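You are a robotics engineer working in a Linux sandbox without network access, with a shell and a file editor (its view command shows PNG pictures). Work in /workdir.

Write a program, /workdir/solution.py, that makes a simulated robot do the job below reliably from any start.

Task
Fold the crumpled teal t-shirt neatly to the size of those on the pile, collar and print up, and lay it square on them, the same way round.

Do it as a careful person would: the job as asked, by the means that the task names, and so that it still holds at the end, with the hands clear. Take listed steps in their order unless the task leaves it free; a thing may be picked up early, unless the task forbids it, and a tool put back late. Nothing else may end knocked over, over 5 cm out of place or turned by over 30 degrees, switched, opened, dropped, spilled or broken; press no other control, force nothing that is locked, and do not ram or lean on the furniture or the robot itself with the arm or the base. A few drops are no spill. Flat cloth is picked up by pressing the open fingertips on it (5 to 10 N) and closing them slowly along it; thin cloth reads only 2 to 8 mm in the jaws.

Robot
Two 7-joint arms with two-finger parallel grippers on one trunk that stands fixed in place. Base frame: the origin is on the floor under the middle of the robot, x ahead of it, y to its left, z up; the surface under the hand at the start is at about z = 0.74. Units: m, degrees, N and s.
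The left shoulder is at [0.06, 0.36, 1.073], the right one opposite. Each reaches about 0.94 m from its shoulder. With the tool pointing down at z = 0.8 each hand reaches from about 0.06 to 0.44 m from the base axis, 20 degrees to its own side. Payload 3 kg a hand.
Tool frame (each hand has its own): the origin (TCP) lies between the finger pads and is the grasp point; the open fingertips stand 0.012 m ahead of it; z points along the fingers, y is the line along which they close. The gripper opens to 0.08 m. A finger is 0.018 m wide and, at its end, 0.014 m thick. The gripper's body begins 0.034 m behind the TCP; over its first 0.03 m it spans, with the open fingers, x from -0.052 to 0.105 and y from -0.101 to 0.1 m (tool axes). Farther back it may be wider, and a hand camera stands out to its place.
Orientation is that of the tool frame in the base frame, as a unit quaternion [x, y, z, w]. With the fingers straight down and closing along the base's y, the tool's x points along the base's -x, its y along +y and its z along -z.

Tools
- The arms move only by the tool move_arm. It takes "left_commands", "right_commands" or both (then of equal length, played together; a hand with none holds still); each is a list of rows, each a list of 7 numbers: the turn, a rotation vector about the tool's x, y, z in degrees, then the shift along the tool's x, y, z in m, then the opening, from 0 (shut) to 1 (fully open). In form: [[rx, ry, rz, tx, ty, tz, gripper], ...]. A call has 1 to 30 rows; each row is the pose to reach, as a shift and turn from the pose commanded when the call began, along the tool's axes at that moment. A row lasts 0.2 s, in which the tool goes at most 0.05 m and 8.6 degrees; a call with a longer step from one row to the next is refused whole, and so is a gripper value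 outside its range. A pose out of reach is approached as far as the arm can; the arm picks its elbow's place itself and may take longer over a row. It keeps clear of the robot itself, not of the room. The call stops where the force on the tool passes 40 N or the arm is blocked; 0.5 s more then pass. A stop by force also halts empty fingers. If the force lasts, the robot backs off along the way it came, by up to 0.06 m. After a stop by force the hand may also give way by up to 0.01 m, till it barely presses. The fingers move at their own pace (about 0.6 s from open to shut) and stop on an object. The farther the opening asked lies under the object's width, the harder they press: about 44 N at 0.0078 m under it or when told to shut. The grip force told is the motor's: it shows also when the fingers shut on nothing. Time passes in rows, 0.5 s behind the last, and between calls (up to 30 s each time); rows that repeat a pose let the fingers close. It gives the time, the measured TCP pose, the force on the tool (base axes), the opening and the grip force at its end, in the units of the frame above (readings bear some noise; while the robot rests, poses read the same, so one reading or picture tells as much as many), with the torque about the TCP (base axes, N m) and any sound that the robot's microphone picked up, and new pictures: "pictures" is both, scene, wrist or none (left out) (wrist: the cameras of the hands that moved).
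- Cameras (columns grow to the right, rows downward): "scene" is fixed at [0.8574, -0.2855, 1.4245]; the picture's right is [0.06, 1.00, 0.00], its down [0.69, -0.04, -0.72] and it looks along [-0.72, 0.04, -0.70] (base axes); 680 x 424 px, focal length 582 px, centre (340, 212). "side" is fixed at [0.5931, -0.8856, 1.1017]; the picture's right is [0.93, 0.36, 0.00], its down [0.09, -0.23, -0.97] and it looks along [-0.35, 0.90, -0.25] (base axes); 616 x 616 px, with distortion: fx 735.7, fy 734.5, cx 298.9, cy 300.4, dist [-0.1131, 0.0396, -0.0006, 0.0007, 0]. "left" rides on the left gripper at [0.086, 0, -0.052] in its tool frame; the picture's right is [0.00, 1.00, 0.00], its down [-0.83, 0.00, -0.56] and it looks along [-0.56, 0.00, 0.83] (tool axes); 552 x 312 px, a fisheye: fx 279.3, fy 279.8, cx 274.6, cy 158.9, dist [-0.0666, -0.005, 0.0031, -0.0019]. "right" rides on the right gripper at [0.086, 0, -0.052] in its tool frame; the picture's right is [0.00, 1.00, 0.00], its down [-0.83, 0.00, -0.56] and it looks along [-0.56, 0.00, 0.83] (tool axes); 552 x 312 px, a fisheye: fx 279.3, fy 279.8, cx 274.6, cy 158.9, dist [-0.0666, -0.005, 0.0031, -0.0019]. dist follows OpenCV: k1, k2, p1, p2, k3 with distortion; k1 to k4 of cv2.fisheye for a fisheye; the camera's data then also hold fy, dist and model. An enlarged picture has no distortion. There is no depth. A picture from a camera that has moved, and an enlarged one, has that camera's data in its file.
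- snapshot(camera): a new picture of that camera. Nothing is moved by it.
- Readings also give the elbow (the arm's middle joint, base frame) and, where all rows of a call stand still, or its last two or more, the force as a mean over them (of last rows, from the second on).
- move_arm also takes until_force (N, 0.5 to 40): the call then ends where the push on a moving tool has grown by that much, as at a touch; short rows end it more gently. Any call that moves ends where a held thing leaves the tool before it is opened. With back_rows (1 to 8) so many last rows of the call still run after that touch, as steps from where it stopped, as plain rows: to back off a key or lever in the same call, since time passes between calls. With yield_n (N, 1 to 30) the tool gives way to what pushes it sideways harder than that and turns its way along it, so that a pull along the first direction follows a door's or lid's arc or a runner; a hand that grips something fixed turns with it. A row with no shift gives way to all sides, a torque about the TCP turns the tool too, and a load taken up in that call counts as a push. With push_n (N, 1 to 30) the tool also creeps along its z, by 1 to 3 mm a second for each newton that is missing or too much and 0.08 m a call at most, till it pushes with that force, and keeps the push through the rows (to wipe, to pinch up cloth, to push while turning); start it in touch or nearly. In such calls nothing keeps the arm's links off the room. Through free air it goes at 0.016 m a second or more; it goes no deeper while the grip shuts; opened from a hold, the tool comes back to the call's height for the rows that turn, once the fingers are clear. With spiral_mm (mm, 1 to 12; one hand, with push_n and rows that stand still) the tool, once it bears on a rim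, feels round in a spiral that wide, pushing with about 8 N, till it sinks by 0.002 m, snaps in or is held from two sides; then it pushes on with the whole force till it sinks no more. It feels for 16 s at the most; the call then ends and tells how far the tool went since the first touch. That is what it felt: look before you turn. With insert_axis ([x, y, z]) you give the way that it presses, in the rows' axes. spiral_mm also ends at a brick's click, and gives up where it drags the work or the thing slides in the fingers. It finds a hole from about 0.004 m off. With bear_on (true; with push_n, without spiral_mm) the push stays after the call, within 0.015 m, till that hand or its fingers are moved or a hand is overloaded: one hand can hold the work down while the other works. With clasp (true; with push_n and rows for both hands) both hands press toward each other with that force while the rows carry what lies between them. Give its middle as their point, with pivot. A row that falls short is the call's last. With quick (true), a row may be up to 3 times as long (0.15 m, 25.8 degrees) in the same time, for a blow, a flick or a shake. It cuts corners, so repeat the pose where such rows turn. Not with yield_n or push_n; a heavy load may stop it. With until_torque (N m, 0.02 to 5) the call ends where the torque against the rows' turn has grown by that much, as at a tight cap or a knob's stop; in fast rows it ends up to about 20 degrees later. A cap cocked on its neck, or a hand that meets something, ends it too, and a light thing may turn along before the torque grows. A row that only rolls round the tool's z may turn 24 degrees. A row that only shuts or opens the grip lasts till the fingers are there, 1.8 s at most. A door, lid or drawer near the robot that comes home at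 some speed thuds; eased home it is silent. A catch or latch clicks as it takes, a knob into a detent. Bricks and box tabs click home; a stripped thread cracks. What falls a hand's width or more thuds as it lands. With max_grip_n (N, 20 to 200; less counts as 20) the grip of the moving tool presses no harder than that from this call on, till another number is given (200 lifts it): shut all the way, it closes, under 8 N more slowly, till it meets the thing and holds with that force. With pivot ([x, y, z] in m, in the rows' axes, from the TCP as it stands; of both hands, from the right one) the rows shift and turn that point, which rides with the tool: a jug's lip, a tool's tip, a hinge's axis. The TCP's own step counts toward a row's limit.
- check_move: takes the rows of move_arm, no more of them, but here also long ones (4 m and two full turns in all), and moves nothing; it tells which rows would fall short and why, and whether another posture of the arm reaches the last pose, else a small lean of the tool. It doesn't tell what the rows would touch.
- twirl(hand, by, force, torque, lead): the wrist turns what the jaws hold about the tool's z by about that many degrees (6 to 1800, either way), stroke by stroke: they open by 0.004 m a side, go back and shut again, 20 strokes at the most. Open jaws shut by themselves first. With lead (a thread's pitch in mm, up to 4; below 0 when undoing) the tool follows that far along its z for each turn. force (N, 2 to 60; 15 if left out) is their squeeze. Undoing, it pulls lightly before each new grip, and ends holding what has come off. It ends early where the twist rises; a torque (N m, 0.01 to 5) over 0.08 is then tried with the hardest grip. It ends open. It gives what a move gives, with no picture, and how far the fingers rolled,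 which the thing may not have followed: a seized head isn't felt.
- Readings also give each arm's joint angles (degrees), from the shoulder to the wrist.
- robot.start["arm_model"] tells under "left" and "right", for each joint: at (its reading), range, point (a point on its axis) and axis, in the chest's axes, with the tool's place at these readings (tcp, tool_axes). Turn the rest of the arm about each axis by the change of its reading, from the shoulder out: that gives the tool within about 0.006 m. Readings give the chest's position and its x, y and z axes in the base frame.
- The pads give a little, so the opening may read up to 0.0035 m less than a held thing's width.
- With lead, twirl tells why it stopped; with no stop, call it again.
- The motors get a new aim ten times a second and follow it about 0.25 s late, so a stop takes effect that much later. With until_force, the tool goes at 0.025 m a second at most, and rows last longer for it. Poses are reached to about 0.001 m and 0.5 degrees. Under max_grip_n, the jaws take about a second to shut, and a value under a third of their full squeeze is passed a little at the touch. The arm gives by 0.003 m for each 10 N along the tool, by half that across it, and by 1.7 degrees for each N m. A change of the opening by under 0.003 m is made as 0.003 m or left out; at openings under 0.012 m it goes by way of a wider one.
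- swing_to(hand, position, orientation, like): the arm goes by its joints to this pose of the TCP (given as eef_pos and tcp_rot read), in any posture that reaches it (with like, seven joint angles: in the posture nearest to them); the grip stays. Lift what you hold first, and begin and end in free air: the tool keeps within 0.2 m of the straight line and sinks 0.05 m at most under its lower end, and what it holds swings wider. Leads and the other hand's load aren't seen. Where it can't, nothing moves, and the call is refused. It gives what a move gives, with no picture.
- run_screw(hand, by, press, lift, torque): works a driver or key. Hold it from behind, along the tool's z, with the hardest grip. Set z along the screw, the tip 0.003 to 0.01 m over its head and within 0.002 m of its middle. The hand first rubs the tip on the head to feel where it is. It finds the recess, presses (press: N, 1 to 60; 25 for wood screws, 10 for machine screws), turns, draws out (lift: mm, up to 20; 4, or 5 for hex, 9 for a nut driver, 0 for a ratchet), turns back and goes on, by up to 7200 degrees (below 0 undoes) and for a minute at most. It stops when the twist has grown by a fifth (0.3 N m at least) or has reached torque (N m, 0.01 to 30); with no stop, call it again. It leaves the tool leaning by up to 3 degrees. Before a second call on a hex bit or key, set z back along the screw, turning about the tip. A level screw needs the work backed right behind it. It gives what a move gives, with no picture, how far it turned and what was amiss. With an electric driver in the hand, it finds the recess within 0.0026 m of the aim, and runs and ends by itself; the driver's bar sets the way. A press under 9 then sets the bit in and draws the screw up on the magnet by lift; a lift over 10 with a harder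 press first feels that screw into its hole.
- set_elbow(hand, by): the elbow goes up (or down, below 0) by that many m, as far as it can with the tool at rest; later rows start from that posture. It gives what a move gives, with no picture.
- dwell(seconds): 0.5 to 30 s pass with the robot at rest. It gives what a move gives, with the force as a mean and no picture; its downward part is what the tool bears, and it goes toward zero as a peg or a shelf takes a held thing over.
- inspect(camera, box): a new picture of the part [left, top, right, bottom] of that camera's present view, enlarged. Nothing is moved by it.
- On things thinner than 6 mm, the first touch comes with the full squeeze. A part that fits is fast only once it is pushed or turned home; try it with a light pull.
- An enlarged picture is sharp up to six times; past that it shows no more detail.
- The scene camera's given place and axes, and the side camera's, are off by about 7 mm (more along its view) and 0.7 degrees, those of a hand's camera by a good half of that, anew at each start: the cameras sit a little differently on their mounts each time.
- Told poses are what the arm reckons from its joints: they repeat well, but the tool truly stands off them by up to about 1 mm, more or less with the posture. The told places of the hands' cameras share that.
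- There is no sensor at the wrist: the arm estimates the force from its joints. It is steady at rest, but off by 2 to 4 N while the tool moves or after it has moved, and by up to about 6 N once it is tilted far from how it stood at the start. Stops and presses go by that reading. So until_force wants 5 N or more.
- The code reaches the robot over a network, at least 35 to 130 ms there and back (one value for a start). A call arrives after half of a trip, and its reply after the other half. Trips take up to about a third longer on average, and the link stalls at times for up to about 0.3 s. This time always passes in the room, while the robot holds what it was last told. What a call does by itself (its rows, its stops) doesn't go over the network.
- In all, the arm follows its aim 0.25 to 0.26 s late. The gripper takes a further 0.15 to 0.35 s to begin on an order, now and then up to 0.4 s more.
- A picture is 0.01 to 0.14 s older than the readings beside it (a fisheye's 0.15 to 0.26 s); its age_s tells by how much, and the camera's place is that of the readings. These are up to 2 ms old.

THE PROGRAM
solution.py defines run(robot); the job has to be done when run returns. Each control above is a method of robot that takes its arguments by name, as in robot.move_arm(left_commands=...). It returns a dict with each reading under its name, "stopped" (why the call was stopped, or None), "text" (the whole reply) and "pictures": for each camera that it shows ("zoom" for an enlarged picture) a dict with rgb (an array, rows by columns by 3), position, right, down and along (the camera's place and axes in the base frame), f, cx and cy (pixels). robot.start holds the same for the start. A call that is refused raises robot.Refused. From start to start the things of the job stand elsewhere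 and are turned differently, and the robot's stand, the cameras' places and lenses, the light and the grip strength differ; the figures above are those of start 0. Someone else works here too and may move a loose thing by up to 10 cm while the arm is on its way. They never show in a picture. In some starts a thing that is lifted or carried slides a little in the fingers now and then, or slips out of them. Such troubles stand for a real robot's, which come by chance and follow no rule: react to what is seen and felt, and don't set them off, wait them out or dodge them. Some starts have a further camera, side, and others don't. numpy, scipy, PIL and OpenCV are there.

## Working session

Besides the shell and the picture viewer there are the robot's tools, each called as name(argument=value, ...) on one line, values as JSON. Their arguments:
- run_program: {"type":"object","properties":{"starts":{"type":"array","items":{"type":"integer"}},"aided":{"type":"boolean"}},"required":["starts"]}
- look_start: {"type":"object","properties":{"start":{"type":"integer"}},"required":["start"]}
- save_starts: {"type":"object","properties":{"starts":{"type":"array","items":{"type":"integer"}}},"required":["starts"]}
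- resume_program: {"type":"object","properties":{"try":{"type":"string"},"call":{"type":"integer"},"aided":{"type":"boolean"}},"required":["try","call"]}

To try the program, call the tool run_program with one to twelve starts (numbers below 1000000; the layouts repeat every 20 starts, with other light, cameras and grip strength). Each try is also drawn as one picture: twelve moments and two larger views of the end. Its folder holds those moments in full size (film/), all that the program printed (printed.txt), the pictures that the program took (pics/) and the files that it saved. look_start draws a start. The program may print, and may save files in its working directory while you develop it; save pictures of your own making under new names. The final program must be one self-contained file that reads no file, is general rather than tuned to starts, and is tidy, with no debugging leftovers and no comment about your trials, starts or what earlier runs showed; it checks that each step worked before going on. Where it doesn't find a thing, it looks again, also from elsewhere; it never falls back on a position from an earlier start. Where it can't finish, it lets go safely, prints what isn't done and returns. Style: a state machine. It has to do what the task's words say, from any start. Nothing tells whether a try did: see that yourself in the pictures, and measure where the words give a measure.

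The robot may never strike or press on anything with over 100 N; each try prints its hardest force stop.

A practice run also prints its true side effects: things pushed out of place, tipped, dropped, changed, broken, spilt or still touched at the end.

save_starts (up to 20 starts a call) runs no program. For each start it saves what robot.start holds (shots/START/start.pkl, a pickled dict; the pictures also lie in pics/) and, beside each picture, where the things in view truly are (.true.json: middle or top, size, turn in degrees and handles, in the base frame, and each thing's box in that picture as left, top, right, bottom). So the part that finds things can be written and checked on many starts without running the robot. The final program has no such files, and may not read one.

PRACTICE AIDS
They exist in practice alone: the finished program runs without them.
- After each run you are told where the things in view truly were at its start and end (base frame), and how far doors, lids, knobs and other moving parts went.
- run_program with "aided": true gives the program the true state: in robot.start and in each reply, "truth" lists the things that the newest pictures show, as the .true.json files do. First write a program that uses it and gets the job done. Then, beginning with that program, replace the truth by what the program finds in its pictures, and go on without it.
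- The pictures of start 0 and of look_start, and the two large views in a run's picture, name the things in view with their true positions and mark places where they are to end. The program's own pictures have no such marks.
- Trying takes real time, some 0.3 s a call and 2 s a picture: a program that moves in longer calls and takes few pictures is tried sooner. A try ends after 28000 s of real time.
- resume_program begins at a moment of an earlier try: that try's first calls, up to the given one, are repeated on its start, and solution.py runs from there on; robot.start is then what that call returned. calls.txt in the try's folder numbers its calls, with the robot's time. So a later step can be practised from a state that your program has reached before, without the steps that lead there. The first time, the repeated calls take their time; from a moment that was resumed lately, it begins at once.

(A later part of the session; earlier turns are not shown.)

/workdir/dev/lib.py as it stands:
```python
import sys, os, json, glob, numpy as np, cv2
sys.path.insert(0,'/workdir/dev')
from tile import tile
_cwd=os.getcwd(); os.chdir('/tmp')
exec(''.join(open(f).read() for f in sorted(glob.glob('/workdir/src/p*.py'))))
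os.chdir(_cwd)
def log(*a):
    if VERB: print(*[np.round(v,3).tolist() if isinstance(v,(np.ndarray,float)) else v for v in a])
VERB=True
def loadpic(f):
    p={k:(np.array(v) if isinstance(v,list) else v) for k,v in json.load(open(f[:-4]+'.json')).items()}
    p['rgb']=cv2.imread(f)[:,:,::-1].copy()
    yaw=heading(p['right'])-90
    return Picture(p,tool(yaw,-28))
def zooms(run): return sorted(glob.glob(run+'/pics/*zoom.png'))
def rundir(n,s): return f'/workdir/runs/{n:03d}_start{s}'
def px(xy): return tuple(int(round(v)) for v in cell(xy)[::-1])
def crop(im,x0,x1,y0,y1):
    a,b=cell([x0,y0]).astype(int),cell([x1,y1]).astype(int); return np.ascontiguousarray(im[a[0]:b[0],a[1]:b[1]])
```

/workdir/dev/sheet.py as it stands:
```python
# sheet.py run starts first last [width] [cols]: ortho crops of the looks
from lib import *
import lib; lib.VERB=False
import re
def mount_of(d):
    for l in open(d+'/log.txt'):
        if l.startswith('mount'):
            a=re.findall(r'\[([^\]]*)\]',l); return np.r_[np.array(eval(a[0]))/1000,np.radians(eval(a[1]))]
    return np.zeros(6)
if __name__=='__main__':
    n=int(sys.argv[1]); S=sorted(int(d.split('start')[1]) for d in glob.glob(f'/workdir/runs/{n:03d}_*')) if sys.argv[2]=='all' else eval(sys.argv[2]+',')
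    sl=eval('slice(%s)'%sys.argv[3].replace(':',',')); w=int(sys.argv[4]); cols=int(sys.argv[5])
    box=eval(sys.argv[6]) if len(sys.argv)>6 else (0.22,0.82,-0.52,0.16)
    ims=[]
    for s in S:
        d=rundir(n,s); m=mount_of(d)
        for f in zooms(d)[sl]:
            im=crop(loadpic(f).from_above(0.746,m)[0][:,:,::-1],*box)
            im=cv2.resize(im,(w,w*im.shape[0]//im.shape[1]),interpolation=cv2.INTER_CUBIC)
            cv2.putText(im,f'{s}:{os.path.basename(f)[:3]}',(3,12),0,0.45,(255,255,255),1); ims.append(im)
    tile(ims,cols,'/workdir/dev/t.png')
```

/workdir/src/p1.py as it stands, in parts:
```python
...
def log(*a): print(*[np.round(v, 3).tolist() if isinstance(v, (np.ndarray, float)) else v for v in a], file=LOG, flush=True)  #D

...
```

```bash
cd /workdir/runs; grep -v "^truth" 039_start8/log.txt | sed -n '/\[96\]/,/\[104\]/p;/\[298\]/,/\[305\]/p' | cut -c1-220; grep -v "^truth" 039_start5/log.txt | sed -n '/\[115\]/,/\[121\]/p' | cut -c1-200;  grep -v "^truth" 039_start19/log.txt | sed -n '/\[307\]/,/\[318\]/p' | cut -c1-200; grep -E "swing_to" 039_start8/calls.txt | grep -E "^ *(101|303)\b" | cut -c1-400
```

```text
   [96] move_arm 3s t=186.2  l:[0.367, 0.011, 0.91] F[0, 0, 0] w28.0 r:[0.643, 0.019, 0.91] F[-2, 0, -1] w28.3
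   [97] swing_to 3s t=189.2  l:[0.32, 0.42, 1.12] F[0, 0, 1] w28.0
   [98] swing_to 3s t=192.3  r:[0.428, -0.186, 1.284] F[-1, 0, 1] w28.3
   [99] dwell 1s t=193.4 
   [100] inspect 1s t=193.4 
assess 0.68
== lay
lay hem [0.651, 0.009] [0.397, 0.017] 0.276
   [101] swing_to 6s t=198.7  r:[0.396, 0.016, 0.91] F[-1, -2, 3] w28.3
SETBACK swing_to was refused: it found no way there; nothing moved
   [103] move_arm 1s t=199.9  l:[0.32, 0.42, 1.12] F[0, 0, 0] w56.0 r:[0.396, 0.016, 0.91] F[-1, -2, 3] w56.3
== assess
   [104] swing_to 5s t=205.0  r:[0.428, -0.185, 1.284] F[-1, 0, -1] w56.3
   [298] move_arm 3s t=600.5  l:[0.765, -0.063, 0.91] F[3, 1, -1] w27.7 r:[0.765, -0.307, 0.91] F[0, -2, -1] w28.3
   [299] swing_to 3s t=604.5  l:[0.32, 0.42, 1.12] F[2, 0, 0] w27.7
   [300] swing_to 3s t=607.4  r:[0.428, -0.185, 1.284] F[1, -2, 1] w28.3
   [301] dwell 1s t=608.5 
   [302] inspect 1s t=608.5 
assess 0.971
shape [0.578, -0.189, 2.837, 0.979, 0.982] 0.963 1
ready [0.363, -0.199] 0.471
== fold_left
fold 1 [0.401, -0.058] [0.668, 0.039] 0.09
   [303] swing_to 2s t=611.9  r:[0.667, 0.04, 0.91] F[-1, -1, 0] w28.3
SETBACK swing_to was refused: it found no way there; nothing moved
   [305] move_arm 1s t=613.0  l:[0.32, 0.42, 1.12] F[1, 1, -1] w55.7 r:[0.667, 0.039, 0.91] F[-1, -1, 0] w56.3
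   [115] move_arm 27s t=231.0  l:[0.441, -0.127, 1.21] F[1, -2, -1] w3.0 r:[0.6, -0.352, 1.208] F[-2, 2, 0] w3.2
   [116] dwell 7s t=232.1 
   [117] move_arm 29s t=235.9  l:[0.368, -0.02, 0.763] F[2, 2, 0] w3.0 r:[0.641, -0.009, 0.762] F[-3, 1, 2] w3.2
   [118] move_arm 9s t=237.2  l:[0.367, -0.02, 0.763] F[1, 2, 0] w28.0 r:[0.641, -0.01, 0.761] F[-1, 1, 0] w28.3
   [119] move_arm 6s t=238.4  l:[0.368, 0.011, 0.813] F[1, 0, 0] w28.0 r:[0.642, 0.02, 0.811] F[-1, 0, 0] w28.3
== assess
   [120] move_arm 3s t=239.4  l:[0.368, 0.011, 0.85] F[0, 0, 0] w28.0 r:[0.642, 0.02, 0.875] F[0, 1, -1] w28.3
off left [0.367, 0.01, 0.91] [0.3676, 0.0108, 0.8496] [59.2, 10.7, -9.9, 144.2, 4.0, 25.3, 47.8] 
off right [0.643, 0.02, 0.91] [0.6415, 0.0201, 0.8747] [58.4, 43.5, -31.0, 90.8, 26.6, 53.5, -163.9] 
SETBACK swing_to was refused: it found no way there; nothing moved
   [122] move_arm 1s t=240.6  l:[0.368, 0.011, 0.85] F[0, 0, 0] w56.0 r:[0.642, 0.02, 0.875] F[-1, 0, -1] w56.3
== assess
   [123] move_arm 1s t=241.6  l:[0.367, 0.011, 0.884] F[1, 0, -1] w56.0 r:[0.642, 0.02, 0.91] F[0, 1, -2] w56.3
off left [0.368, 0.011, 0.91] [0.3674, 0.0107, 0.8839] [59.4, 5.4, -10.5, 144.2, 1.7, 30.5, 49.4] 
   [124] swing_to 3s t=244.6  l:[0.32, 0.42, 1.12] F[0, 1, -1] w56.0
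   [125] swing_to 3s t=247.7  r:[0.428, -0.185, 1.283] F[-1, -1, -1] w56.3
   [126] dwell 1s t=248.7 
   [127] inspect 1s t=248.7 
assess 0.642
shape [0.519, -0.2, 271.81, 0.968, 0.935, -122.607, 0.079] 0.881 None
== streak
streak [0.37, -0.003] 136.643
   [128] swing_to 3s t=251.7  r:[0.37, -0.003, 0.909] F[-1, 0, 0] w56.3
   [129] move_arm 2s t=253.6  r:[0.369, -0.003, 0.783] F[-1, 1, 0] w47.3
   [130] move_arm 4s t=254.8  r:[0.369, -0.003, 0.764] F[0, 0, 0] w47.3
   [131] move_arm 4s t=255.6  r:[0.369, -0.003, 0.757] F[-1, 0, 0] w47.3
   [132] move_arm 4s t=256.3  r:[0.369, -0.003, 0.756] F[0, -1, 0] w47.3
   [133] move_arm 5s t=257.1  r:[0.369, -0.003, 0.754] F[0, 0, 1] w47.3
   [134] move_arm 18s t=259.9  r:[0.37, -0.003, 0.754] F[-1, 0, 1] w4.3
   [135] move_arm 23s t=263.2  r:[0.361, 0.071, 1.29] F[-1, 0, -1] w4.0
   [136] move_arm 28s t=267.2  r:[0.62, -0.42, 0.767] F[-1, 1, 1] w4.0
   [137] move_arm 12s t=268.8  r:[0.62, -0.42, 0.767] F[0, 0, 0] w47.5
== assess
   [138] move_arm 8s t=270.1  r:[0.621, -0.42, 0.91] F[0, 1, 0] w47.5
   [139] swing_to 2s t=272.6  r:[0.429, -0.185, 1.284] F[-1, -1, 0] w47.5
   [140] dwell 1s t=273.6 
   [141] inspect 1s t=273.6 
assess 0.379
ends [0.46, -0.048] [0.662, -0.464] 0.462
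== lay
lay tips [0.467, -0.062] [0.655, -0.45] 0.44
   [142] swing_to 3s t=276.4  r:[0.655, -0.45, 0.91] F[-1, 1, 0] w47.5
   [143] swing_to 3s t=279.4  l:[0.467, -0.063, 0.91] F[1, 0, -1] w56.0
   [144] move_arm 6s t=281.3  l:[0.468, -0.062, 0.783] F[1, 2, -1] w44.0 r:[0.655, -0.45, 0.783] F[0, 1, 0] w44.5
   [145] move_arm 8s t=282.5  l:[0.467, -0.062, 0.764] F[0, 0, 0] w44.0 r:[0.656, -0.45, 0.764] F[0, 1, 1] w44.5
   [146] move_arm 4s t=283.2  l:[0.468, -0.062, 0.758] F[-1, 2, 0] w44.0 r:[0.656, -0.45, 0.757] F[0, 0, -1] w44.5
   [147] move_arm 4s t=284.0  l:[0.468, -0.062, 0.756] F[0, 1, 1] w44.0 r:[0.656, -0.45, 0.755] F[0, 0, 0] w44.5
   [148] move_arm 5s t=284.8  l:[0.468, -0.062, 0.755] F[0, 1, 4] w44.0 r:[0.656, -0.45, 0.753] F[0, 0, 0] w44.5
   [149] move_arm 20s t=287.3  l:[0.468, -0.062, 0.755] F[-1, 1, 4] w3.5 r:[0.656, -0.45, 0.753] F[-1, 0, 1] w3.0
   [150] move_arm 33s t=290.8  l:[0.359, 0.035, 1.149] F[1, 1, 0] w3.5 r:[0.359, -0.406, 1.147] F[-1, 1, -1] w3.0
   [151] dwell 7s t=291.8 
   [152] move_arm 26s t=295.0  l:[0.691, 0.035, 0.765] F[-1, -1, 0] w3.5 r:[0.69, -0.405, 0.763] F[-1, 1, 1] w3.0
   [153] move_arm 7s t=296.2  l:[0.691, 0.036, 0.764] F[-1, 0, 0] w27.5 r:[0.69, -0.405, 0.762] F[-1, 1, 0] w28.0
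   [154] move_arm 8s t=297.4  l:[0.72, 0.036, 0.814] F[0, 0, 0] w27.5 r:[0.72, -0.405, 0.812] F[-1, 1, -1] w28.0
== assess
   [155] move_arm 3s t=298.5  l:[0.72, 0.035, 0.91] F[0, 0, -1] w27.5 r:[0.72, -0.406, 0.91] F[0, 0, 0] w28.0
   [156] swing_to 4s t=302.1  l:[0.319, 0.42, 1.12] F[1, 0, -1] w27.5
   [157] swing_to 3s t=305.0  r:[0.429, -0.185, 1.284] F[-1, -1, -1] w28.0
   [158] dwell 1s t=306.1 
   [159] inspect 1s t=306.1 
assess 0.613
shape [0.619, -0.196, 138.898, 0.991, 0.941, 3.841, 0.05] 0.856 -1
== streak
streak [0.695, -0.404] -63.726
   [160] swing_to 3s t=309.7  r:[0.695, -0.404, 0.91] F[-1, 1, 0] w28.0
   [161] move_arm 1s t=311.1  r:[0.695, -0.403, 0.784] F[-1, 1, 0] w48.0
   [162] move_arm 4s t=312.2  r:[0.695, -0.404, 0.764] F[0, 1, -1] w48.0
   [163] move_arm 3s t=313.0  r:[0.695, -0.403, 0.757] F[-1, 1, 1] w48.0
   [164] move_arm 5s t=313.8  r:[0.695, -0.403, 0.755] F[-1, 1, 0] w48.0
   [165] move_arm 4s t=314.5  r:[0.695, -0.403, 0.754] F[-1, 0, 1] w48.0
   [166] move_arm 13s t=316.3  r:[0.695, -0.403, 0.754] F[-1, 1, 2] w4.0
   [167] move_arm 34s t=320.9  r:[0.357, 0.067, 1.292] F[0, 0, -1] w4.0
   [168] move_arm 29s t=324.9  r:[0.62, -0.42, 0.767] F[-1, 0, 0] w4.0
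   [169] move_arm 8s t=326.1  r:[0.62, -0.42, 0.767] F[0, 0, -2] w47.8
== assess
   [170] move_arm 6s t=327.5  r:[0.62, -0.421, 0.91] F[0, 0, -1] w47.8
   [171] swing_to 2s t=329.8  r:[0.429, -0.185, 1.283] F[-1, -2, 0] w47.8
   [172] dwell 1s t=330.9 
   [173] inspect 1s t=330.9 
assess 0.393
ends [0.418, 0.02] [0.622, -0.44] 0.503
== lay
lay tips [0.424, 0.005] [0.616, -0.425] 0.481
   [174] swing_to 3s t=333.6  r:[0.616, -0.426, 0.91] F[-1, 0, 1] w47.8
   [175] swing_to 2s t=336.3  l:[0.425, 0.005, 0.91] F[1, 2, -1] w27.5
   [176] move_arm 1s t=337.7  l:[0.424, 0.005, 0.783] F[1, 2, -1] w44.0 r:[0.616, -0.424, 0.784] F[-1, 1, 0] w43.7
   [177] move_arm 5s t=338.9  l:[0.424, 0.005, 0.764] F[-1, 2, 0] w44.0 r:[0.616, -0.424, 0.763] F[-1, 0, 1] w43.7
   [178] move_arm 5s t=339.6  l:[0.424, 0.005, 0.758] F[-1, 2, 0] w44.0 r:[0.616, -0.424, 0.758] F[-1, 1, 0] w43.7
   [179] move_arm 5s t=340.4  l:[0.425, 0.005, 0.756] F[-1, 2, 0] w44.0 r:[0.616, -0.424, 0.756] F[-1, 0, 0] w43.7
   [180] move_arm 5s t=341.2  l:[0.425, 0.005, 0.754] F[-1, 2, 3] w44.0 r:[0.616, -0.424, 0.753] F[-1, 0, -1] w43.7
   [181] move_arm 10s t=342.5  l:[0.425, 0.005, 0.754] F[-2, 1, 2] w3.2 r:[0.616, -0.424, 0.754] F[-1, 0, -1] w4.0
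   [182] move_arm 24s t=346.1  l:[0.358, 0.058, 1.15] F[1, 0, 0] w3.2 r:[0.359, -0.425, 1.149] F[-1, 0, 1] w4.0
   [183] dwell 6s t=347.2 
   [184] move_arm 24s t=350.3  l:[0.69, 0.055, 0.764] F[-1, -1, 1] w3.2 r:[0.69, -0.424, 0.763] F[-1, 0, 0] w4.0
   [185] move_arm 8s t=351.5  l:[0.69, 0.056, 0.764] F[0, 0, 0] w28.3 r:[0.69, -0.424, 0.763] F[-1, 0, 0] w28.0
   [186] move_arm 8s t=352.8  l:[0.72, 0.055, 0.814] F[0, 1, 0] w28.3 r:[0.72, -0.425, 0.813] F[0, 1, -1] w28.0
== assess
   [187] move_arm 3s t=354.1  l:[0.719, 0.055, 0.911] F[0, 1, 1] w28.3 r:[0.72, -0.425, 0.911] F[-1, 1, 2] w28.0
   [188] swing_to 3s t=357.6  l:[0.32, 0.42, 1.12] F[0, 1, -1] w28.3
   [189] swing_to 2s t=360.5  r:[0.429, -0.185, 1.283] F[-1, -2, 0] w28.0
   [190] dwell 1s t=361.5 
   [191] inspect 1s t=361.5 
assess 0.669
shape [0.633, -0.194, 138.347, 0.989, 0.962, 3.411, 0.063] 0.92 -1
== lay
lay shoulders [0.589, -0.0] [0.426, -0.168] 0.238
   [192] swing_to 4s t=366.0  r:[0.427, -0.168, 0.91] F[-1, 1, 0] w28.0
   [193] swing_to 3s t=369.1  l:[0.589, -0.001, 0.91] F[2, 1, 0] w28.3
   [194] move_arm 2s t=370.6  l:[0.589, 0.0, 0.784] F[0, 2, 0] w40.3 r:[0.427, -0.168, 0.783] F[-1, 1, 0] w40.0
   [195] move_arm 3s t=371.8  l:[0.589, -0.0, 0.764] F[0, 0, 0] w40.3 r:[0.426, -0.168, 0.764] F[0, 0, 1] w40.0
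   [196] move_arm 4s t=372.6  l:[0.589, -0.0, 0.758] F[0, 1, 0] w40.3 r:[0.426, -0.168, 0.757] F[-1, 0, 0] w40.0
   [197] move_arm 5s t=373.4  l:[0.589, -0.0, 0.756] F[0, 1, 0] w40.3 r:[0.427, -0.168, 0.756] F[-1, 1, 1] w40.0
   [198] move_arm 6s t=374.1  l:[0.59, -0.0, 0.755] F[-1, 1, 3] w40.3 r:[0.427, -0.168, 0.755] F[0, 1, 2] w39.8
   [199] move_arm 36s t=379.7  l:[0.589, -0.001, 0.756] F[0, -1, 3] w4.0 r:[0.427, -0.168, 0.755] F[1, 1, 4] w3.0
   [200] move_arm 24s t=383.1  l:[0.341, -0.064, 1.181] F[2, -1, -1] w3.7 r:[0.339, -0.304, 1.179] F[0, 2, -1] w3.0
   [201] dwell 5s t=384.1 
   [202] move_arm 32s t=388.5  l:[0.734, -0.066, 0.764] F[0, 0, 0] w3.7 r:[0.734, -0.304, 0.764] F[-1, 0, 0] w3.0
   [203] move_arm 7s t=389.7  l:[0.734, -0.066, 0.764] F[0, 1, -1] w27.8 r:[0.734, -0.304, 0.764] F[-1, 0, 0] w28.0
   [204] move_arm 6s t=390.8  l:[0.765, -0.065, 0.813] F[1, 1, 0] w27.8 r:[0.764, -0.304, 0.814] F[-1, 0, -1] w28.0
== assess
   [205] move_arm 2s t=392.2  l:[0.764, -0.065, 0.911] F[0, 0, 0] w27.8 r:[0.764, -0.305, 0.911] F[0, 1, 0] w28.0
   [206] swing_to 4s t=396.1  l:[0.32, 0.42, 1.12] F[0, 1, 0] w27.8
   [207] swing_to 3s t=399.3  r:[0.428, -0.186, 1.284] F[-2, -2, -1] w28.0
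   [208] dwell 1s t=400.4 
   [209] inspect 1s t=400.4 
assess 0.883
shape [0.584, -0.183, 6.118, 0.969, 0.923] 0.922 1
ready [0.373, -0.206] 0.393
== lay
lay hem [0.38, -0.077] [0.403, -0.327] 0.276
   [210] swing_to 3s t=404.1  r:[0.403, -0.328, 0.91] F[0, 1, 1] w28.0
   [211] swing_to 3s t=407.0  l:[0.38, -0.077, 0.909] F[1, 4, -1] w27.8
   [212] move_arm 3s t=408.7  l:[0.38, -0.077, 0.785] F[1, -1, 0] w43.7 r:[0.403, -0.327, 0.783] F[0, 0, 0] w44.0
   [213] move_arm 7s t=409.9  l:[0.38, -0.077, 0.764] F[0, 1, 1] w43.7 r:[0.403, -0.327, 0.763] F[-1, 0, 0] w44.0
   [214] move_arm 4s t=410.6  l:[0.38, -0.077, 0.758] F[0, 1, 1] w43.7 r:[0.403, -0.327, 0.758] F[-1, 0, 0] w44.0
   [215] move_arm 9s t=412.2  l:[0.38, -0.077, 0.756] F[0, 0, 1] w43.7 r:[0.403, -0.326, 0.756] F[0, 0, 1] w44.0
   [216] move_arm 5s t=412.9  l:[0.38, -0.077, 0.756] F[0, 1, 3] w43.7 r:[0.403, -0.326, 0.754] F[-1, 0, 4] w43.7
   [217] move_arm 19s t=415.7  l:[0.38, -0.077, 0.756] F[1, 0, 3] w3.5 r:[0.403, -0.326, 0.754] F[-1, 2, 7] w4.3
   [218] move_arm 31s t=420.4  l:[0.359, -0.048, 1.221] F[1, 0, 0] w3.5 r:[0.359, -0.323, 1.22] F[-1, 2, 0] w4.3
   [219] dwell 5s t=421.5 
   [220] move_arm 29s t=426.5  l:[0.739, -0.05, 1.221] F[0, 1, 0] w3.5 r:[0.739, -0.321, 1.221] F[-1, 0, -1] w4.3
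   [221] dwell 4s t=427.5 
   [222] move_arm 23s t=431.7  l:[0.373, -0.047, 0.764] F[1, -1, 0] w3.5 r:[0.372, -0.322, 0.763] F[0, 2, -1] w4.3
   [223] move_arm 7s t=433.0  l:[0.373, -0.047, 0.764] F[1, 0, 0] w28.5 r:[0.372, -0.323, 0.763] F[0, 0, -1] w28.3
   [224] move_arm 11s t=435.7  l:[0.342, -0.047, 0.813] F[-1, 1, 0] w28.5 r:[0.343, -0.323, 0.813] F[-2, 0, -1] w28.3
== assess
   [225] move_arm 1s t=436.9  l:[0.343, -0.047, 0.91] F[1, 1, -2] w28.5 r:[0.342, -0.323, 0.909] F[-1, 1, -1] w28.3
   [226] swing_to 3s t=439.4  l:[0.32, 0.42, 1.12] F[1, 1, -1] w28.5
   [227] swing_to 3s t=441.6  r:[0.428, -0.185, 1.284] F[-2, -1, -1] w28.3
   [228] dwell 1s t=442.7 
   [229] inspect 1s t=442.7 
assess 0.973
shape [0.565, -0.189, -1.872, 0.968, 0.986] 0.955 1
ready [0.352, -0.182] 0.481
== fold_left
fold 1 [0.373, -0.049] [0.672, 0.039] 0.09
   [230] swing_to 4s t=446.1  r:[0.673, 0.039, 0.91] F[-2, 1, 1] w28.3
   [231] swing_to 5s t=449.3  l:[0.373, -0.049, 0.91] F[1, 0, 1] w28.5
   [232] move_arm 2s t=451.3  l:[0.373, -0.048, 0.783] F[0, 0, 0] w40.5 r:[0.672, 0.039, 0.784] F[-1, 0, 0] w40.3
   [233] move_arm 4s t=452.5  l:[0.374, -0.048, 0.763] F[0, -1, 0] w40.5 r:[0.672, 0.039, 0.764] F[0, 0, 1] w40.3
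   [234] move_arm 4s t=453.2  l:[0.374, -0.048, 0.758] F[0, 0, 1] w40.5 r:[0.672, 0.039, 0.758] F[-2, 0, 0] w40.3
   [235] move_arm 4s t=454.0  l:[0.374, -0.049, 0.757] F[0, 1, 3] w40.3 r:[0.672, 0.039, 0.756] F[-1, 1, 0] w40.3
   [236] move_arm 5s t=455.0  l:[0.374, -0.049, 0.756] F[0, 1, 7] w40.3 r:[0.672, 0.039, 0.755] F[0, 1, 2] w40.3
   [237] move_arm 8s t=456.4  l:[0.374, -0.05, 0.757] F[1, 0, 6] w2.2 r:[0.672, 0.039, 0.755] F[-1, 0, 2] w2.7
   [238] move_arm 26s t=461.0  l:[0.374, -0.021, 0.768] F[0, 1, 0] w2.2 r:[0.667, -0.13, 0.769] F[-1, 1, 1] w2.7
   [239] move_arm 28s t=466.6  l:[0.374, -0.021, 0.768] F[-1, 1, 0] w28.3 r:[0.667, -0.13, 0.769] F[-1, 1, 0] w27.8
   [240] move_arm 6s t=468.0  l:[0.373, -0.056, 0.818] F[1, 1, -1] w28.3 r:[0.665, -0.184, 0.818] F[0, 0, -1] w27.8
== fold_right
   [241] move_arm 1s t=469.1  l:[0.373, -0.056, 0.91] F[1, 0, 0] w28.3 r:[0.665, -0.185, 0.91] F[0, 0, 0] w27.8
   [242] swing_to 3s t=472.6  l:[0.32, 0.42, 1.12] F[0, 0, 0] w28.3
   [243] swing_to 2s t=475.2  r:[0.429, -0.105, 1.283] F[0, -2, -1] w27.8
   [244] dwell 1s t=476.3 
   [245] inspect 1s t=476.3 
shape [0.566, -0.105, -3.666, 0.965, 1.002, 86.112, 0.096] 0.966
fold -1 [0.361, -0.242] [0.651, -0.331] 0.088
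   [246] swing_to 2s t=479.9  r:[0.651, -0.331, 0.91] F[-1, 1, 0] w27.8
   [247] swing_to 2s t=483.2  l:[0.361, -0.243, 0.91] F[1, 2, 1] w28.3
   [248] move_arm 1s t=484.5  l:[0.362, -0.242, 0.783] F[0, 1, 0] w40.3 r:[0.652, -0.331, 0.784] F[-1, 0, 1] w39.8
   [249] move_arm 4s t=485.7  l:[0.361, -0.241, 0.763] F[0, 2, 0] w40.3 r:[0.652, -0.331, 0.764] F[0, 0, 1] w39.8
   [250] move_arm 4s t=486.5  l:[0.362, -0.242, 0.758] F[0, 1, -1] w40.3 r:[0.652, -0.331, 0.758] F[0, 0, 0] w39.8
   [251] move_arm 4s t=487.3  l:[0.361, -0.242, 0.756] F[0, 0, 0] w40.3 r:[0.652, -0.331, 0.756] F[0, 0, 0] w39.8
   [252] move_arm 4s t=488.0  l:[0.362, -0.242, 0.755] F[0, 2, 4] w40.5 r:[0.652, -0.331, 0.755] F[-1, 0, 3] w39.8
   [253] move_arm 7s t=489.4  l:[0.362, -0.242, 0.755] F[1, 1, 4] w2.7 r:[0.652, -0.33, 0.754] F[0, 1, 3] w3.5
   [254] move_arm 21s t=492.8  l:[0.368, -0.151, 0.775] F[1, 2, 0] w2.7 r:[0.667, -0.1, 0.775] F[-1, 1, 0] w3.5
   [255] move_arm 8s t=494.2  l:[0.368, -0.151, 0.775] F[1, 2, -1] w27.8 r:[0.667, -0.1, 0.775] F[-1, 1, 0] w28.5
   [256] move_arm 6s t=495.7  l:[0.37, -0.115, 0.825] F[0, 1, 0] w27.8 r:[0.67, -0.046, 0.825] F[1, 0, 0] w28.5
== fold_half
   [257] move_arm 1s t=496.7  l:[0.37, -0.115, 0.911] F[0, 1, 0] w27.8 r:[0.67, -0.045, 0.909] F[1, 0, -1] w28.5
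   [258] swing_to 2s t=499.4  l:[0.32, 0.42, 1.12] F[0, 1, -1] w27.8
   [259] swing_to 3s t=502.5  r:[0.428, -0.105, 1.283] F[-2, -2, 0] w28.5
   [260] dwell 1s t=503.6 
   [261] inspect 1s t=503.6 
strip [0.551, -0.11] -3.136 0.426 0.185 0.94
half [0.748, -0.046] [0.738, -0.195]
   [262] swing_to 3s t=506.6  r:[0.739, -0.195, 0.91] F[0, 0, 0] w28.5
   [263] swing_to 3s t=510.3  l:[0.748, -0.047, 0.91] F[0, 1, -1] w27.8
   [264] move_arm 2s t=511.9  l:[0.749, -0.045, 0.788] F[1, 1, 0] w43.7 r:[0.737, -0.195, 0.785] F[-1, 0, 0] w44.5
   [265] move_arm 4s t=513.0  l:[0.749, -0.045, 0.768] F[1, 1, 1] w43.7 r:[0.737, -0.196, 0.766] F[-2, 1, 1] w44.5
   [266] move_arm 4s t=513.8  l:[0.749, -0.045, 0.762] F[2, 1, 3] w44.0 r:[0.737, -0.195, 0.759] F[-2, 0, 1] w44.5
   [267] move_arm 4s t=514.5  l:[0.749, -0.045, 0.762] F[1, 1, 5] w44.0 r:[0.737, -0.196, 0.758] F[-2, 0, 2] w44.5
   [268] move_arm 4s t=515.3  l:[0.749, -0.045, 0.761] F[1, 1, 7] w44.0 r:[0.737, -0.196, 0.758] F[-2, 0, 5] w44.5
   [269] move_arm 13s t=517.1  l:[0.749, -0.045, 0.76] F[0, 1, 5] w2.5 r:[0.738, -0.195, 0.758] F[-1, -1, 4] w3.7
   [270] move_arm 10s t=518.7  l:[0.775, -0.047, 0.939] F[0, 1, -2] w2.5 r:[0.765, -0.196, 0.94] F[-1, -1, -1] w3.5
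   [271] move_arm 20s t=522.0  l:[0.476, -0.03, 0.784] F[-1, 1, -1] w2.5 r:[0.464, -0.181, 0.785] F[-2, 0, 1] w3.5
   [272] move_arm 8s t=523.4  l:[0.476, -0.03, 0.784] F[-1, 1, 0] w28.5 r:[0.464, -0.181, 0.785] F[-2, -1, 1] w27.5
   [273] move_arm 7s t=524.9  l:[0.423, -0.028, 0.859] F[0, 0, 0] w28.5 r:[0.412, -0.179, 0.859] F[0, -1, -1] w27.5
== transfer
   [274] move_arm 3s t=526.2  l:[0.423, -0.028, 0.909] F[-1, 0, 0] w28.5 r:[0.412, -0.178, 0.91] F[-2, 1, 1] w27.5
   [275] swing_to 2s t=528.7  l:[0.32, 0.42, 1.12] F[0, 1, -1] w28.5
   [276] swing_to 3s t=532.2  r:[0.503, -0.684, 1.184] F[0, -1, 0] w27.5
   [277] dwell 1s t=533.3 
   [278] inspect 1s t=533.3 
   [279] swing_to 1s t=534.8  r:[0.502, -0.843, 1.184] F[0, 0, 0] w27.5
   [280] dwell 1s t=535.8 
   [281] inspect 1s t=535.8 
   [282] swing_to 4s t=540.0  r:[0.429, -0.106, 1.284] F[0, -2, 0] w27.5
   [283] dwell 1s t=541.0 
   [284] inspect 1s t=541.0 
   [285] swing_to 1s t=542.7  r:[0.469, -0.198, 1.184] F[-1, -2, 0] w27.5
   [286] dwell 1s t=543.8 
   [287] inspect 1s t=543.8 
   [288] swing_to 1s t=545.3  r:[0.477, -0.038, 1.183] F[-1, -2, 0] w27.5
   [289] dwell 1s t=546.4 
   [290] inspect 1s t=546.4 
pile c[0.55, -0.808] a0.0 0.216x0.176 fill0.94 print[-0.035, 0.001] w72 h0.782,0.786
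packet c[0.542, -0.105] a177.1 0.213x0.186 fill0.90 print[-0.033, 0.003] w65 h0.769,0.783
tow [0.546, -0.02] 87.138 -90.0
   [291] swing_to 2s t=548.5  r:[0.547, -0.021, 0.91] F[-1, 0, 0] w27.5
   [292] move_arm 1s t=550.0  r:[0.546, -0.021, 0.787] F[0, 0, 0] w39.8
   [293] move_arm 5s t=551.2  r:[0.546, -0.02, 0.767] F[-1, 0, 0] w39.8
   [294] move_arm 5s t=552.0  r:[0.546, -0.02, 0.761] F[-1, 0, 1] w39.8
   [295] move_arm 6s t=552.7  r:[0.546, -0.02, 0.759] F[0, 1, 1] w39.8
   [296] move_arm 6s t=553.5  r:[0.545, -0.02, 0.758] F[-1, 2, 4] w39.5
   [297] move_arm 11s t=555.1  r:[0.547, -0.02, 0.759] F[0, 1, 6] w4.5
   [298] move_arm 53s t=561.7  r:[0.64, -0.324, 0.779] F[-2, 1, -1] w4.3
   [299] move_arm 48s t=568.2  r:[0.548, -0.875, 0.867] F[-1, 0, 0] w4.3
   [300] move_arm 10s t=569.4  r:[0.548, -0.885, 0.831] F[-1, 0, 0] w4.3
   [301] move_arm 9s t=571.0  r:[0.547, -0.886, 0.83] F[-2, 0, -1] w47.8
== check_pile
   [302] move_arm 3s t=572.0  r:[0.547, -0.886, 0.913] F[-1, 1, 1] w47.8
   [303] swing_to 2s t=574.8  r:[0.503, -0.684, 1.183] F[-1, -1, -1] w47.8
   [304] dwell 1s t=575.8 
   [305] inspect 1s t=575.8 
   [306] swing_to 1s t=577.3  r:[0.502, -0.845, 1.184] F[0, -1, 0] w47.8
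   [307] dwell 1s t=578.4 
   [308] inspect 1s t=578.4 
placed c[0.549, -0.799] a-2.1 0.204x0.195 fill0.92 print[-0.026, -0.002] w65 h0.816,0.824
   [309] swing_to 8s t=585.6  r:[0.551, -0.578, 0.954] F[1, 0, -1] w47.8
   [310] dwell 1s t=586.6 
   [311] inspect 2s t=586.6 
closeup failed swing_to was refused: it found no way there; nothing moved
beyond [-0.006, 0.018] [0.008, 0.007]
== return_tub
   [313] swing_to 6s t=593.5  r:[0.717, -0.577, 1.154] F[-1, -1, -1] w47.8
   [314] dwell 1s t=594.5 
   [315] inspect 1s t=594.5 
   [316] swing_to 4s t=600.6  r:[0.774, -0.643, 0.91] F[0, 0, -1] w47.8
   [317] move_arm 1s t=601.8  r:[0.774, -0.643, 0.84] F[-1, 0, -1] w63.8
   [318] move_arm 2s t=604.2  r:[0.774, -0.643, 0.793] F[-1, 0, -1] w63.8
   [319] move_arm 1s t=605.8  r:[0.774, -0.643, 0.793] F[0, 0, -1] w3.0
   [320] move_arm 8s t=611.5  r:[0.732, -0.158, 0.795] F[-1, 1, 2] w3.0
   [321] move_arm 1s t=613.3  r:[0.731, -0.158, 0.795] F[-1, 0, 1] w47.8
== return_tub
   [322] move_arm 1s t=614.5  r:[0.732, -0.158, 0.911] F[0, 0, 0] w47.8
   [323] swing_to 3s t=619.2  r:[0.631, -0.062, 1.154] F[-1, -2, 0] w47.8
   [324] dwell 1s t=620.3 
   [325] inspect 1s t=620.3 
   [307] swing_to 3s t=593.0  r:[0.383, -0.349, 0.91] F[-2, 0, 1] w27.8
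   [308] swing_to 3s t=596.0  l:[0.392, -0.086, 0.91] F[-1, 0, 2] w28.2
   [309] move_arm 3s t=598.8  l:[0.394, -0.085, 0.783] F[-2, 0, 0] w44.2 r:[0.383, -0.349, 0.783] F[0, 2, 2] w43.8
   [310] move_arm 4s t=600.0  l:[0.394, -0.086, 0.764] F[0, -1, 1] w44.2 r:[0.383, -0.349, 0.764] F[-1, 0, 1] w43.8
   [311] move_arm 4s t=600.8  l:[0.393, -0.086, 0.758] F[0, 2, 1] w44.2 r:[0.383, -0.349, 0.757] F[0, 2, 1] w43.8
   [312] move_arm 3s t=601.6  l:[0.394, -0.086, 0.756] F[-3, 0, 1] w44.2 r:[0.383, -0.349, 0.756] F[-1, 1, 2] w43.8
   [313] move_arm 4s t=602.4  l:[0.394, -0.086, 0.755] F[-3, 1, 5] w44.2 r:[0.383, -0.349, 0.755] F[-1, 1, 5] w43.8
   [314] move_arm 25s t=607.9  l:[0.395, -0.086, 0.755] F[0, -1, 7] w7.2 r:[0.383, -0.349, 0.755] F[0, 1, 3] w2.9
   [315] move_arm 18s t=611.5  l:[0.441, -0.128, 1.21] F[0, 2, 0] w4.4 r:[0.6, -0.352, 1.209] F[-1, 1, 2] w2.9
   [316] dwell 4s t=612.5 
   [317] move_arm 12s t=614.9  l:[0.416, -0.187, 1.066] F[-2, -1, 1] w4.4 r:[0.608, -0.387, 1.049] F[-1, 1, 1] w2.9
off left [0.367, -0.02, 0.763] [0.4158, -0.1867, 1.0661] [71.0, 19.2, -16.2, 94.3, 5.6, 67.4, 7.4] 
off right [0.643, -0.01, 0.763] [0.6082, -0.3873, 1.0488] [-57.7, 2.9, 55.5, 119.8, -2.8, 59.0, -135.7] 
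SETBACK a hand did not get through
   [318] move_arm 11s t=616.8  l:[0.417, -0.186, 0.82] F[-2, 0, 0] w4.4 r:[0.608, -0.388, 0.82] F[-1, 3, 2] w2.9
101 198.7 s swing_to
```

```bash
cd /workdir/dev; cat > rd.py <<'EOF'
# rd.py run: result of each hem/shoulder lay
import sys,glob,re
for d in sorted(glob.glob(f'/workdir/runs/{int(sys.argv[1]):03d}_*'),key=lambda d:int(d.split('start')[1])):
    o=[]
    for l in open(d+'/log.txt'):
        w=l.split()
        if l.startswith('lay '): o.append(w[1][0].upper() if w[1]!='swap' else 'W')
        elif l.startswith('streak '): o.append('k')
        elif l.startswith('== fold_left'): o.append('FOLD'); fold=1
        elif l.startswith('shape ') and o and o[-1] in 'HS':
            v=eval(l[6:l.index(']')+1]); r=l[l.index(']')+1:].split(); o[-1]+=f"({r[0][2:]}{'f' if len(v)>5 else ''},{(v[2]+180)%360-180:.0f}°{'' if r[1]=='1' else ',L'+r[1]})"
        elif l.startswith('ready '):
            v=eval(l[6:l.index(']')+1]); o[-1]=o[-1][:-1]+f",{1000*(v[0]-.355):.0f},{1000*(v[1]+.185):.0f},t{w[-1][2:]})"
    print(d.split('start')[1]+':',' '.join(o))
EOF
python3 rd.py 39; python3 pick.py 39 '^(0|1|3|7|9|19):(hem|shoulders)>(hem|shoulders|fold_left)' 200 10
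```

```text
0: k T H(905,1°,-4,-3,t36) H(9,1°,1,2,t363) S(956,2°,11,-12,t436) FOLD k k T S(914,-6°,11,22,t347) H(91,2°,-2,2,t366) H(922,-1°,2,1,t371) S(96f,0°) S(896,1°,11,-6,t32) H(938,2°,0,-1,t432) FOLD
1: k T H(926,2°,-5,-1,t384) H(934,3°,-6,2,t394) S(93,0°,8,1,t379) H(921,1°,-1,3,t392) H(946,0°,-6,11,t435) FOLD k k T S(913,-4°,L-1) W H(941,2°,-13,6,t421) FOLD
2: k k T S(948,-1°,L-1) W H(956,3°,-16,3,t439) H(977,-0°,-14,9,t482) FOLD
3: k T S(952f,-2°) k T k T S(906,-4°,L-1) W H(907,-1°,-19,3,t387) H(924,1°,-12,6,t395) S(937,0°,6,1,t423) H(941,3°,-5,6,t438) FOLD
4: k T H(94,-0°,-3,0,t423) H(939,0°,-3,5,t432) FOLD
5: k k T S(903,-8°,L-1) W k T k T S(922,6°,18,-21,t393) H(955,-2°,-3,3,t481) FOLD
6: k T S(935,-5°,16,18,t419) H(957,-1°,-8,-9,t474) FOLD
7: k T S(959f,-4°) k T S(911,3°,21,-12,t374) H(937,4°,-4,5,t418) H(923,5°,-13,4,t395) S(937,-0°,5,7,t399) H(936,6°,-8,8,t418) FOLD k k k k T S(943f,-4°,L-1) k T k
8: k T S(927,-6°,L-1) W H(773,-90°,177,211,t402) k T S(918,-2°,L-1) W H(922f,-0°) k T S(924,2°,15,-9,t437) H(934,3°,-9,14,t426) H(92,5°,-12,9,t402) S(963,3°,8,-14,t471) FOL,9,-14,t471) FOL,7,-14,t471) FOL,7,-13,t471) FOL,8,-15,t471) FOL,8,-14,t471) FOL,8,-14,t471) FOL,7,-14,t471) FOL,7,-14,t471) FOL,7,-15,t471) FOL,8,-14,t471) FOL,7,-13,t471) FOL,7,-15,t471)
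9: k T S(946f,-3°) k T S(921,0°,15,-1,t376) H(941,2°,2,3,t391) H(915,2°,1,6,t37) S(944,1°,7,-18,t4) H(923,3°,-4,4,t373) H(932,2°,3,3,t39) S(954,3°,5,-23,t434) FOLD
15: k T S(954,0°,19,-5,t426) H(897,3°,-4,0,t358) H(908,2°,0,3,t369) S(968,2°,7,-14,t467) FOLD
19: k T S(928,-4°,L-1) W H(943,5°,-26,-5,t426) H(916,1°,-2,5,t349) S(938,1°,13,-5,t394) H(949,-0°,-1,0,t424) FOLD k T S(927,5°,L-1) W k k k T S(915,-2°,22,16,t415) H(952f,4°)
```

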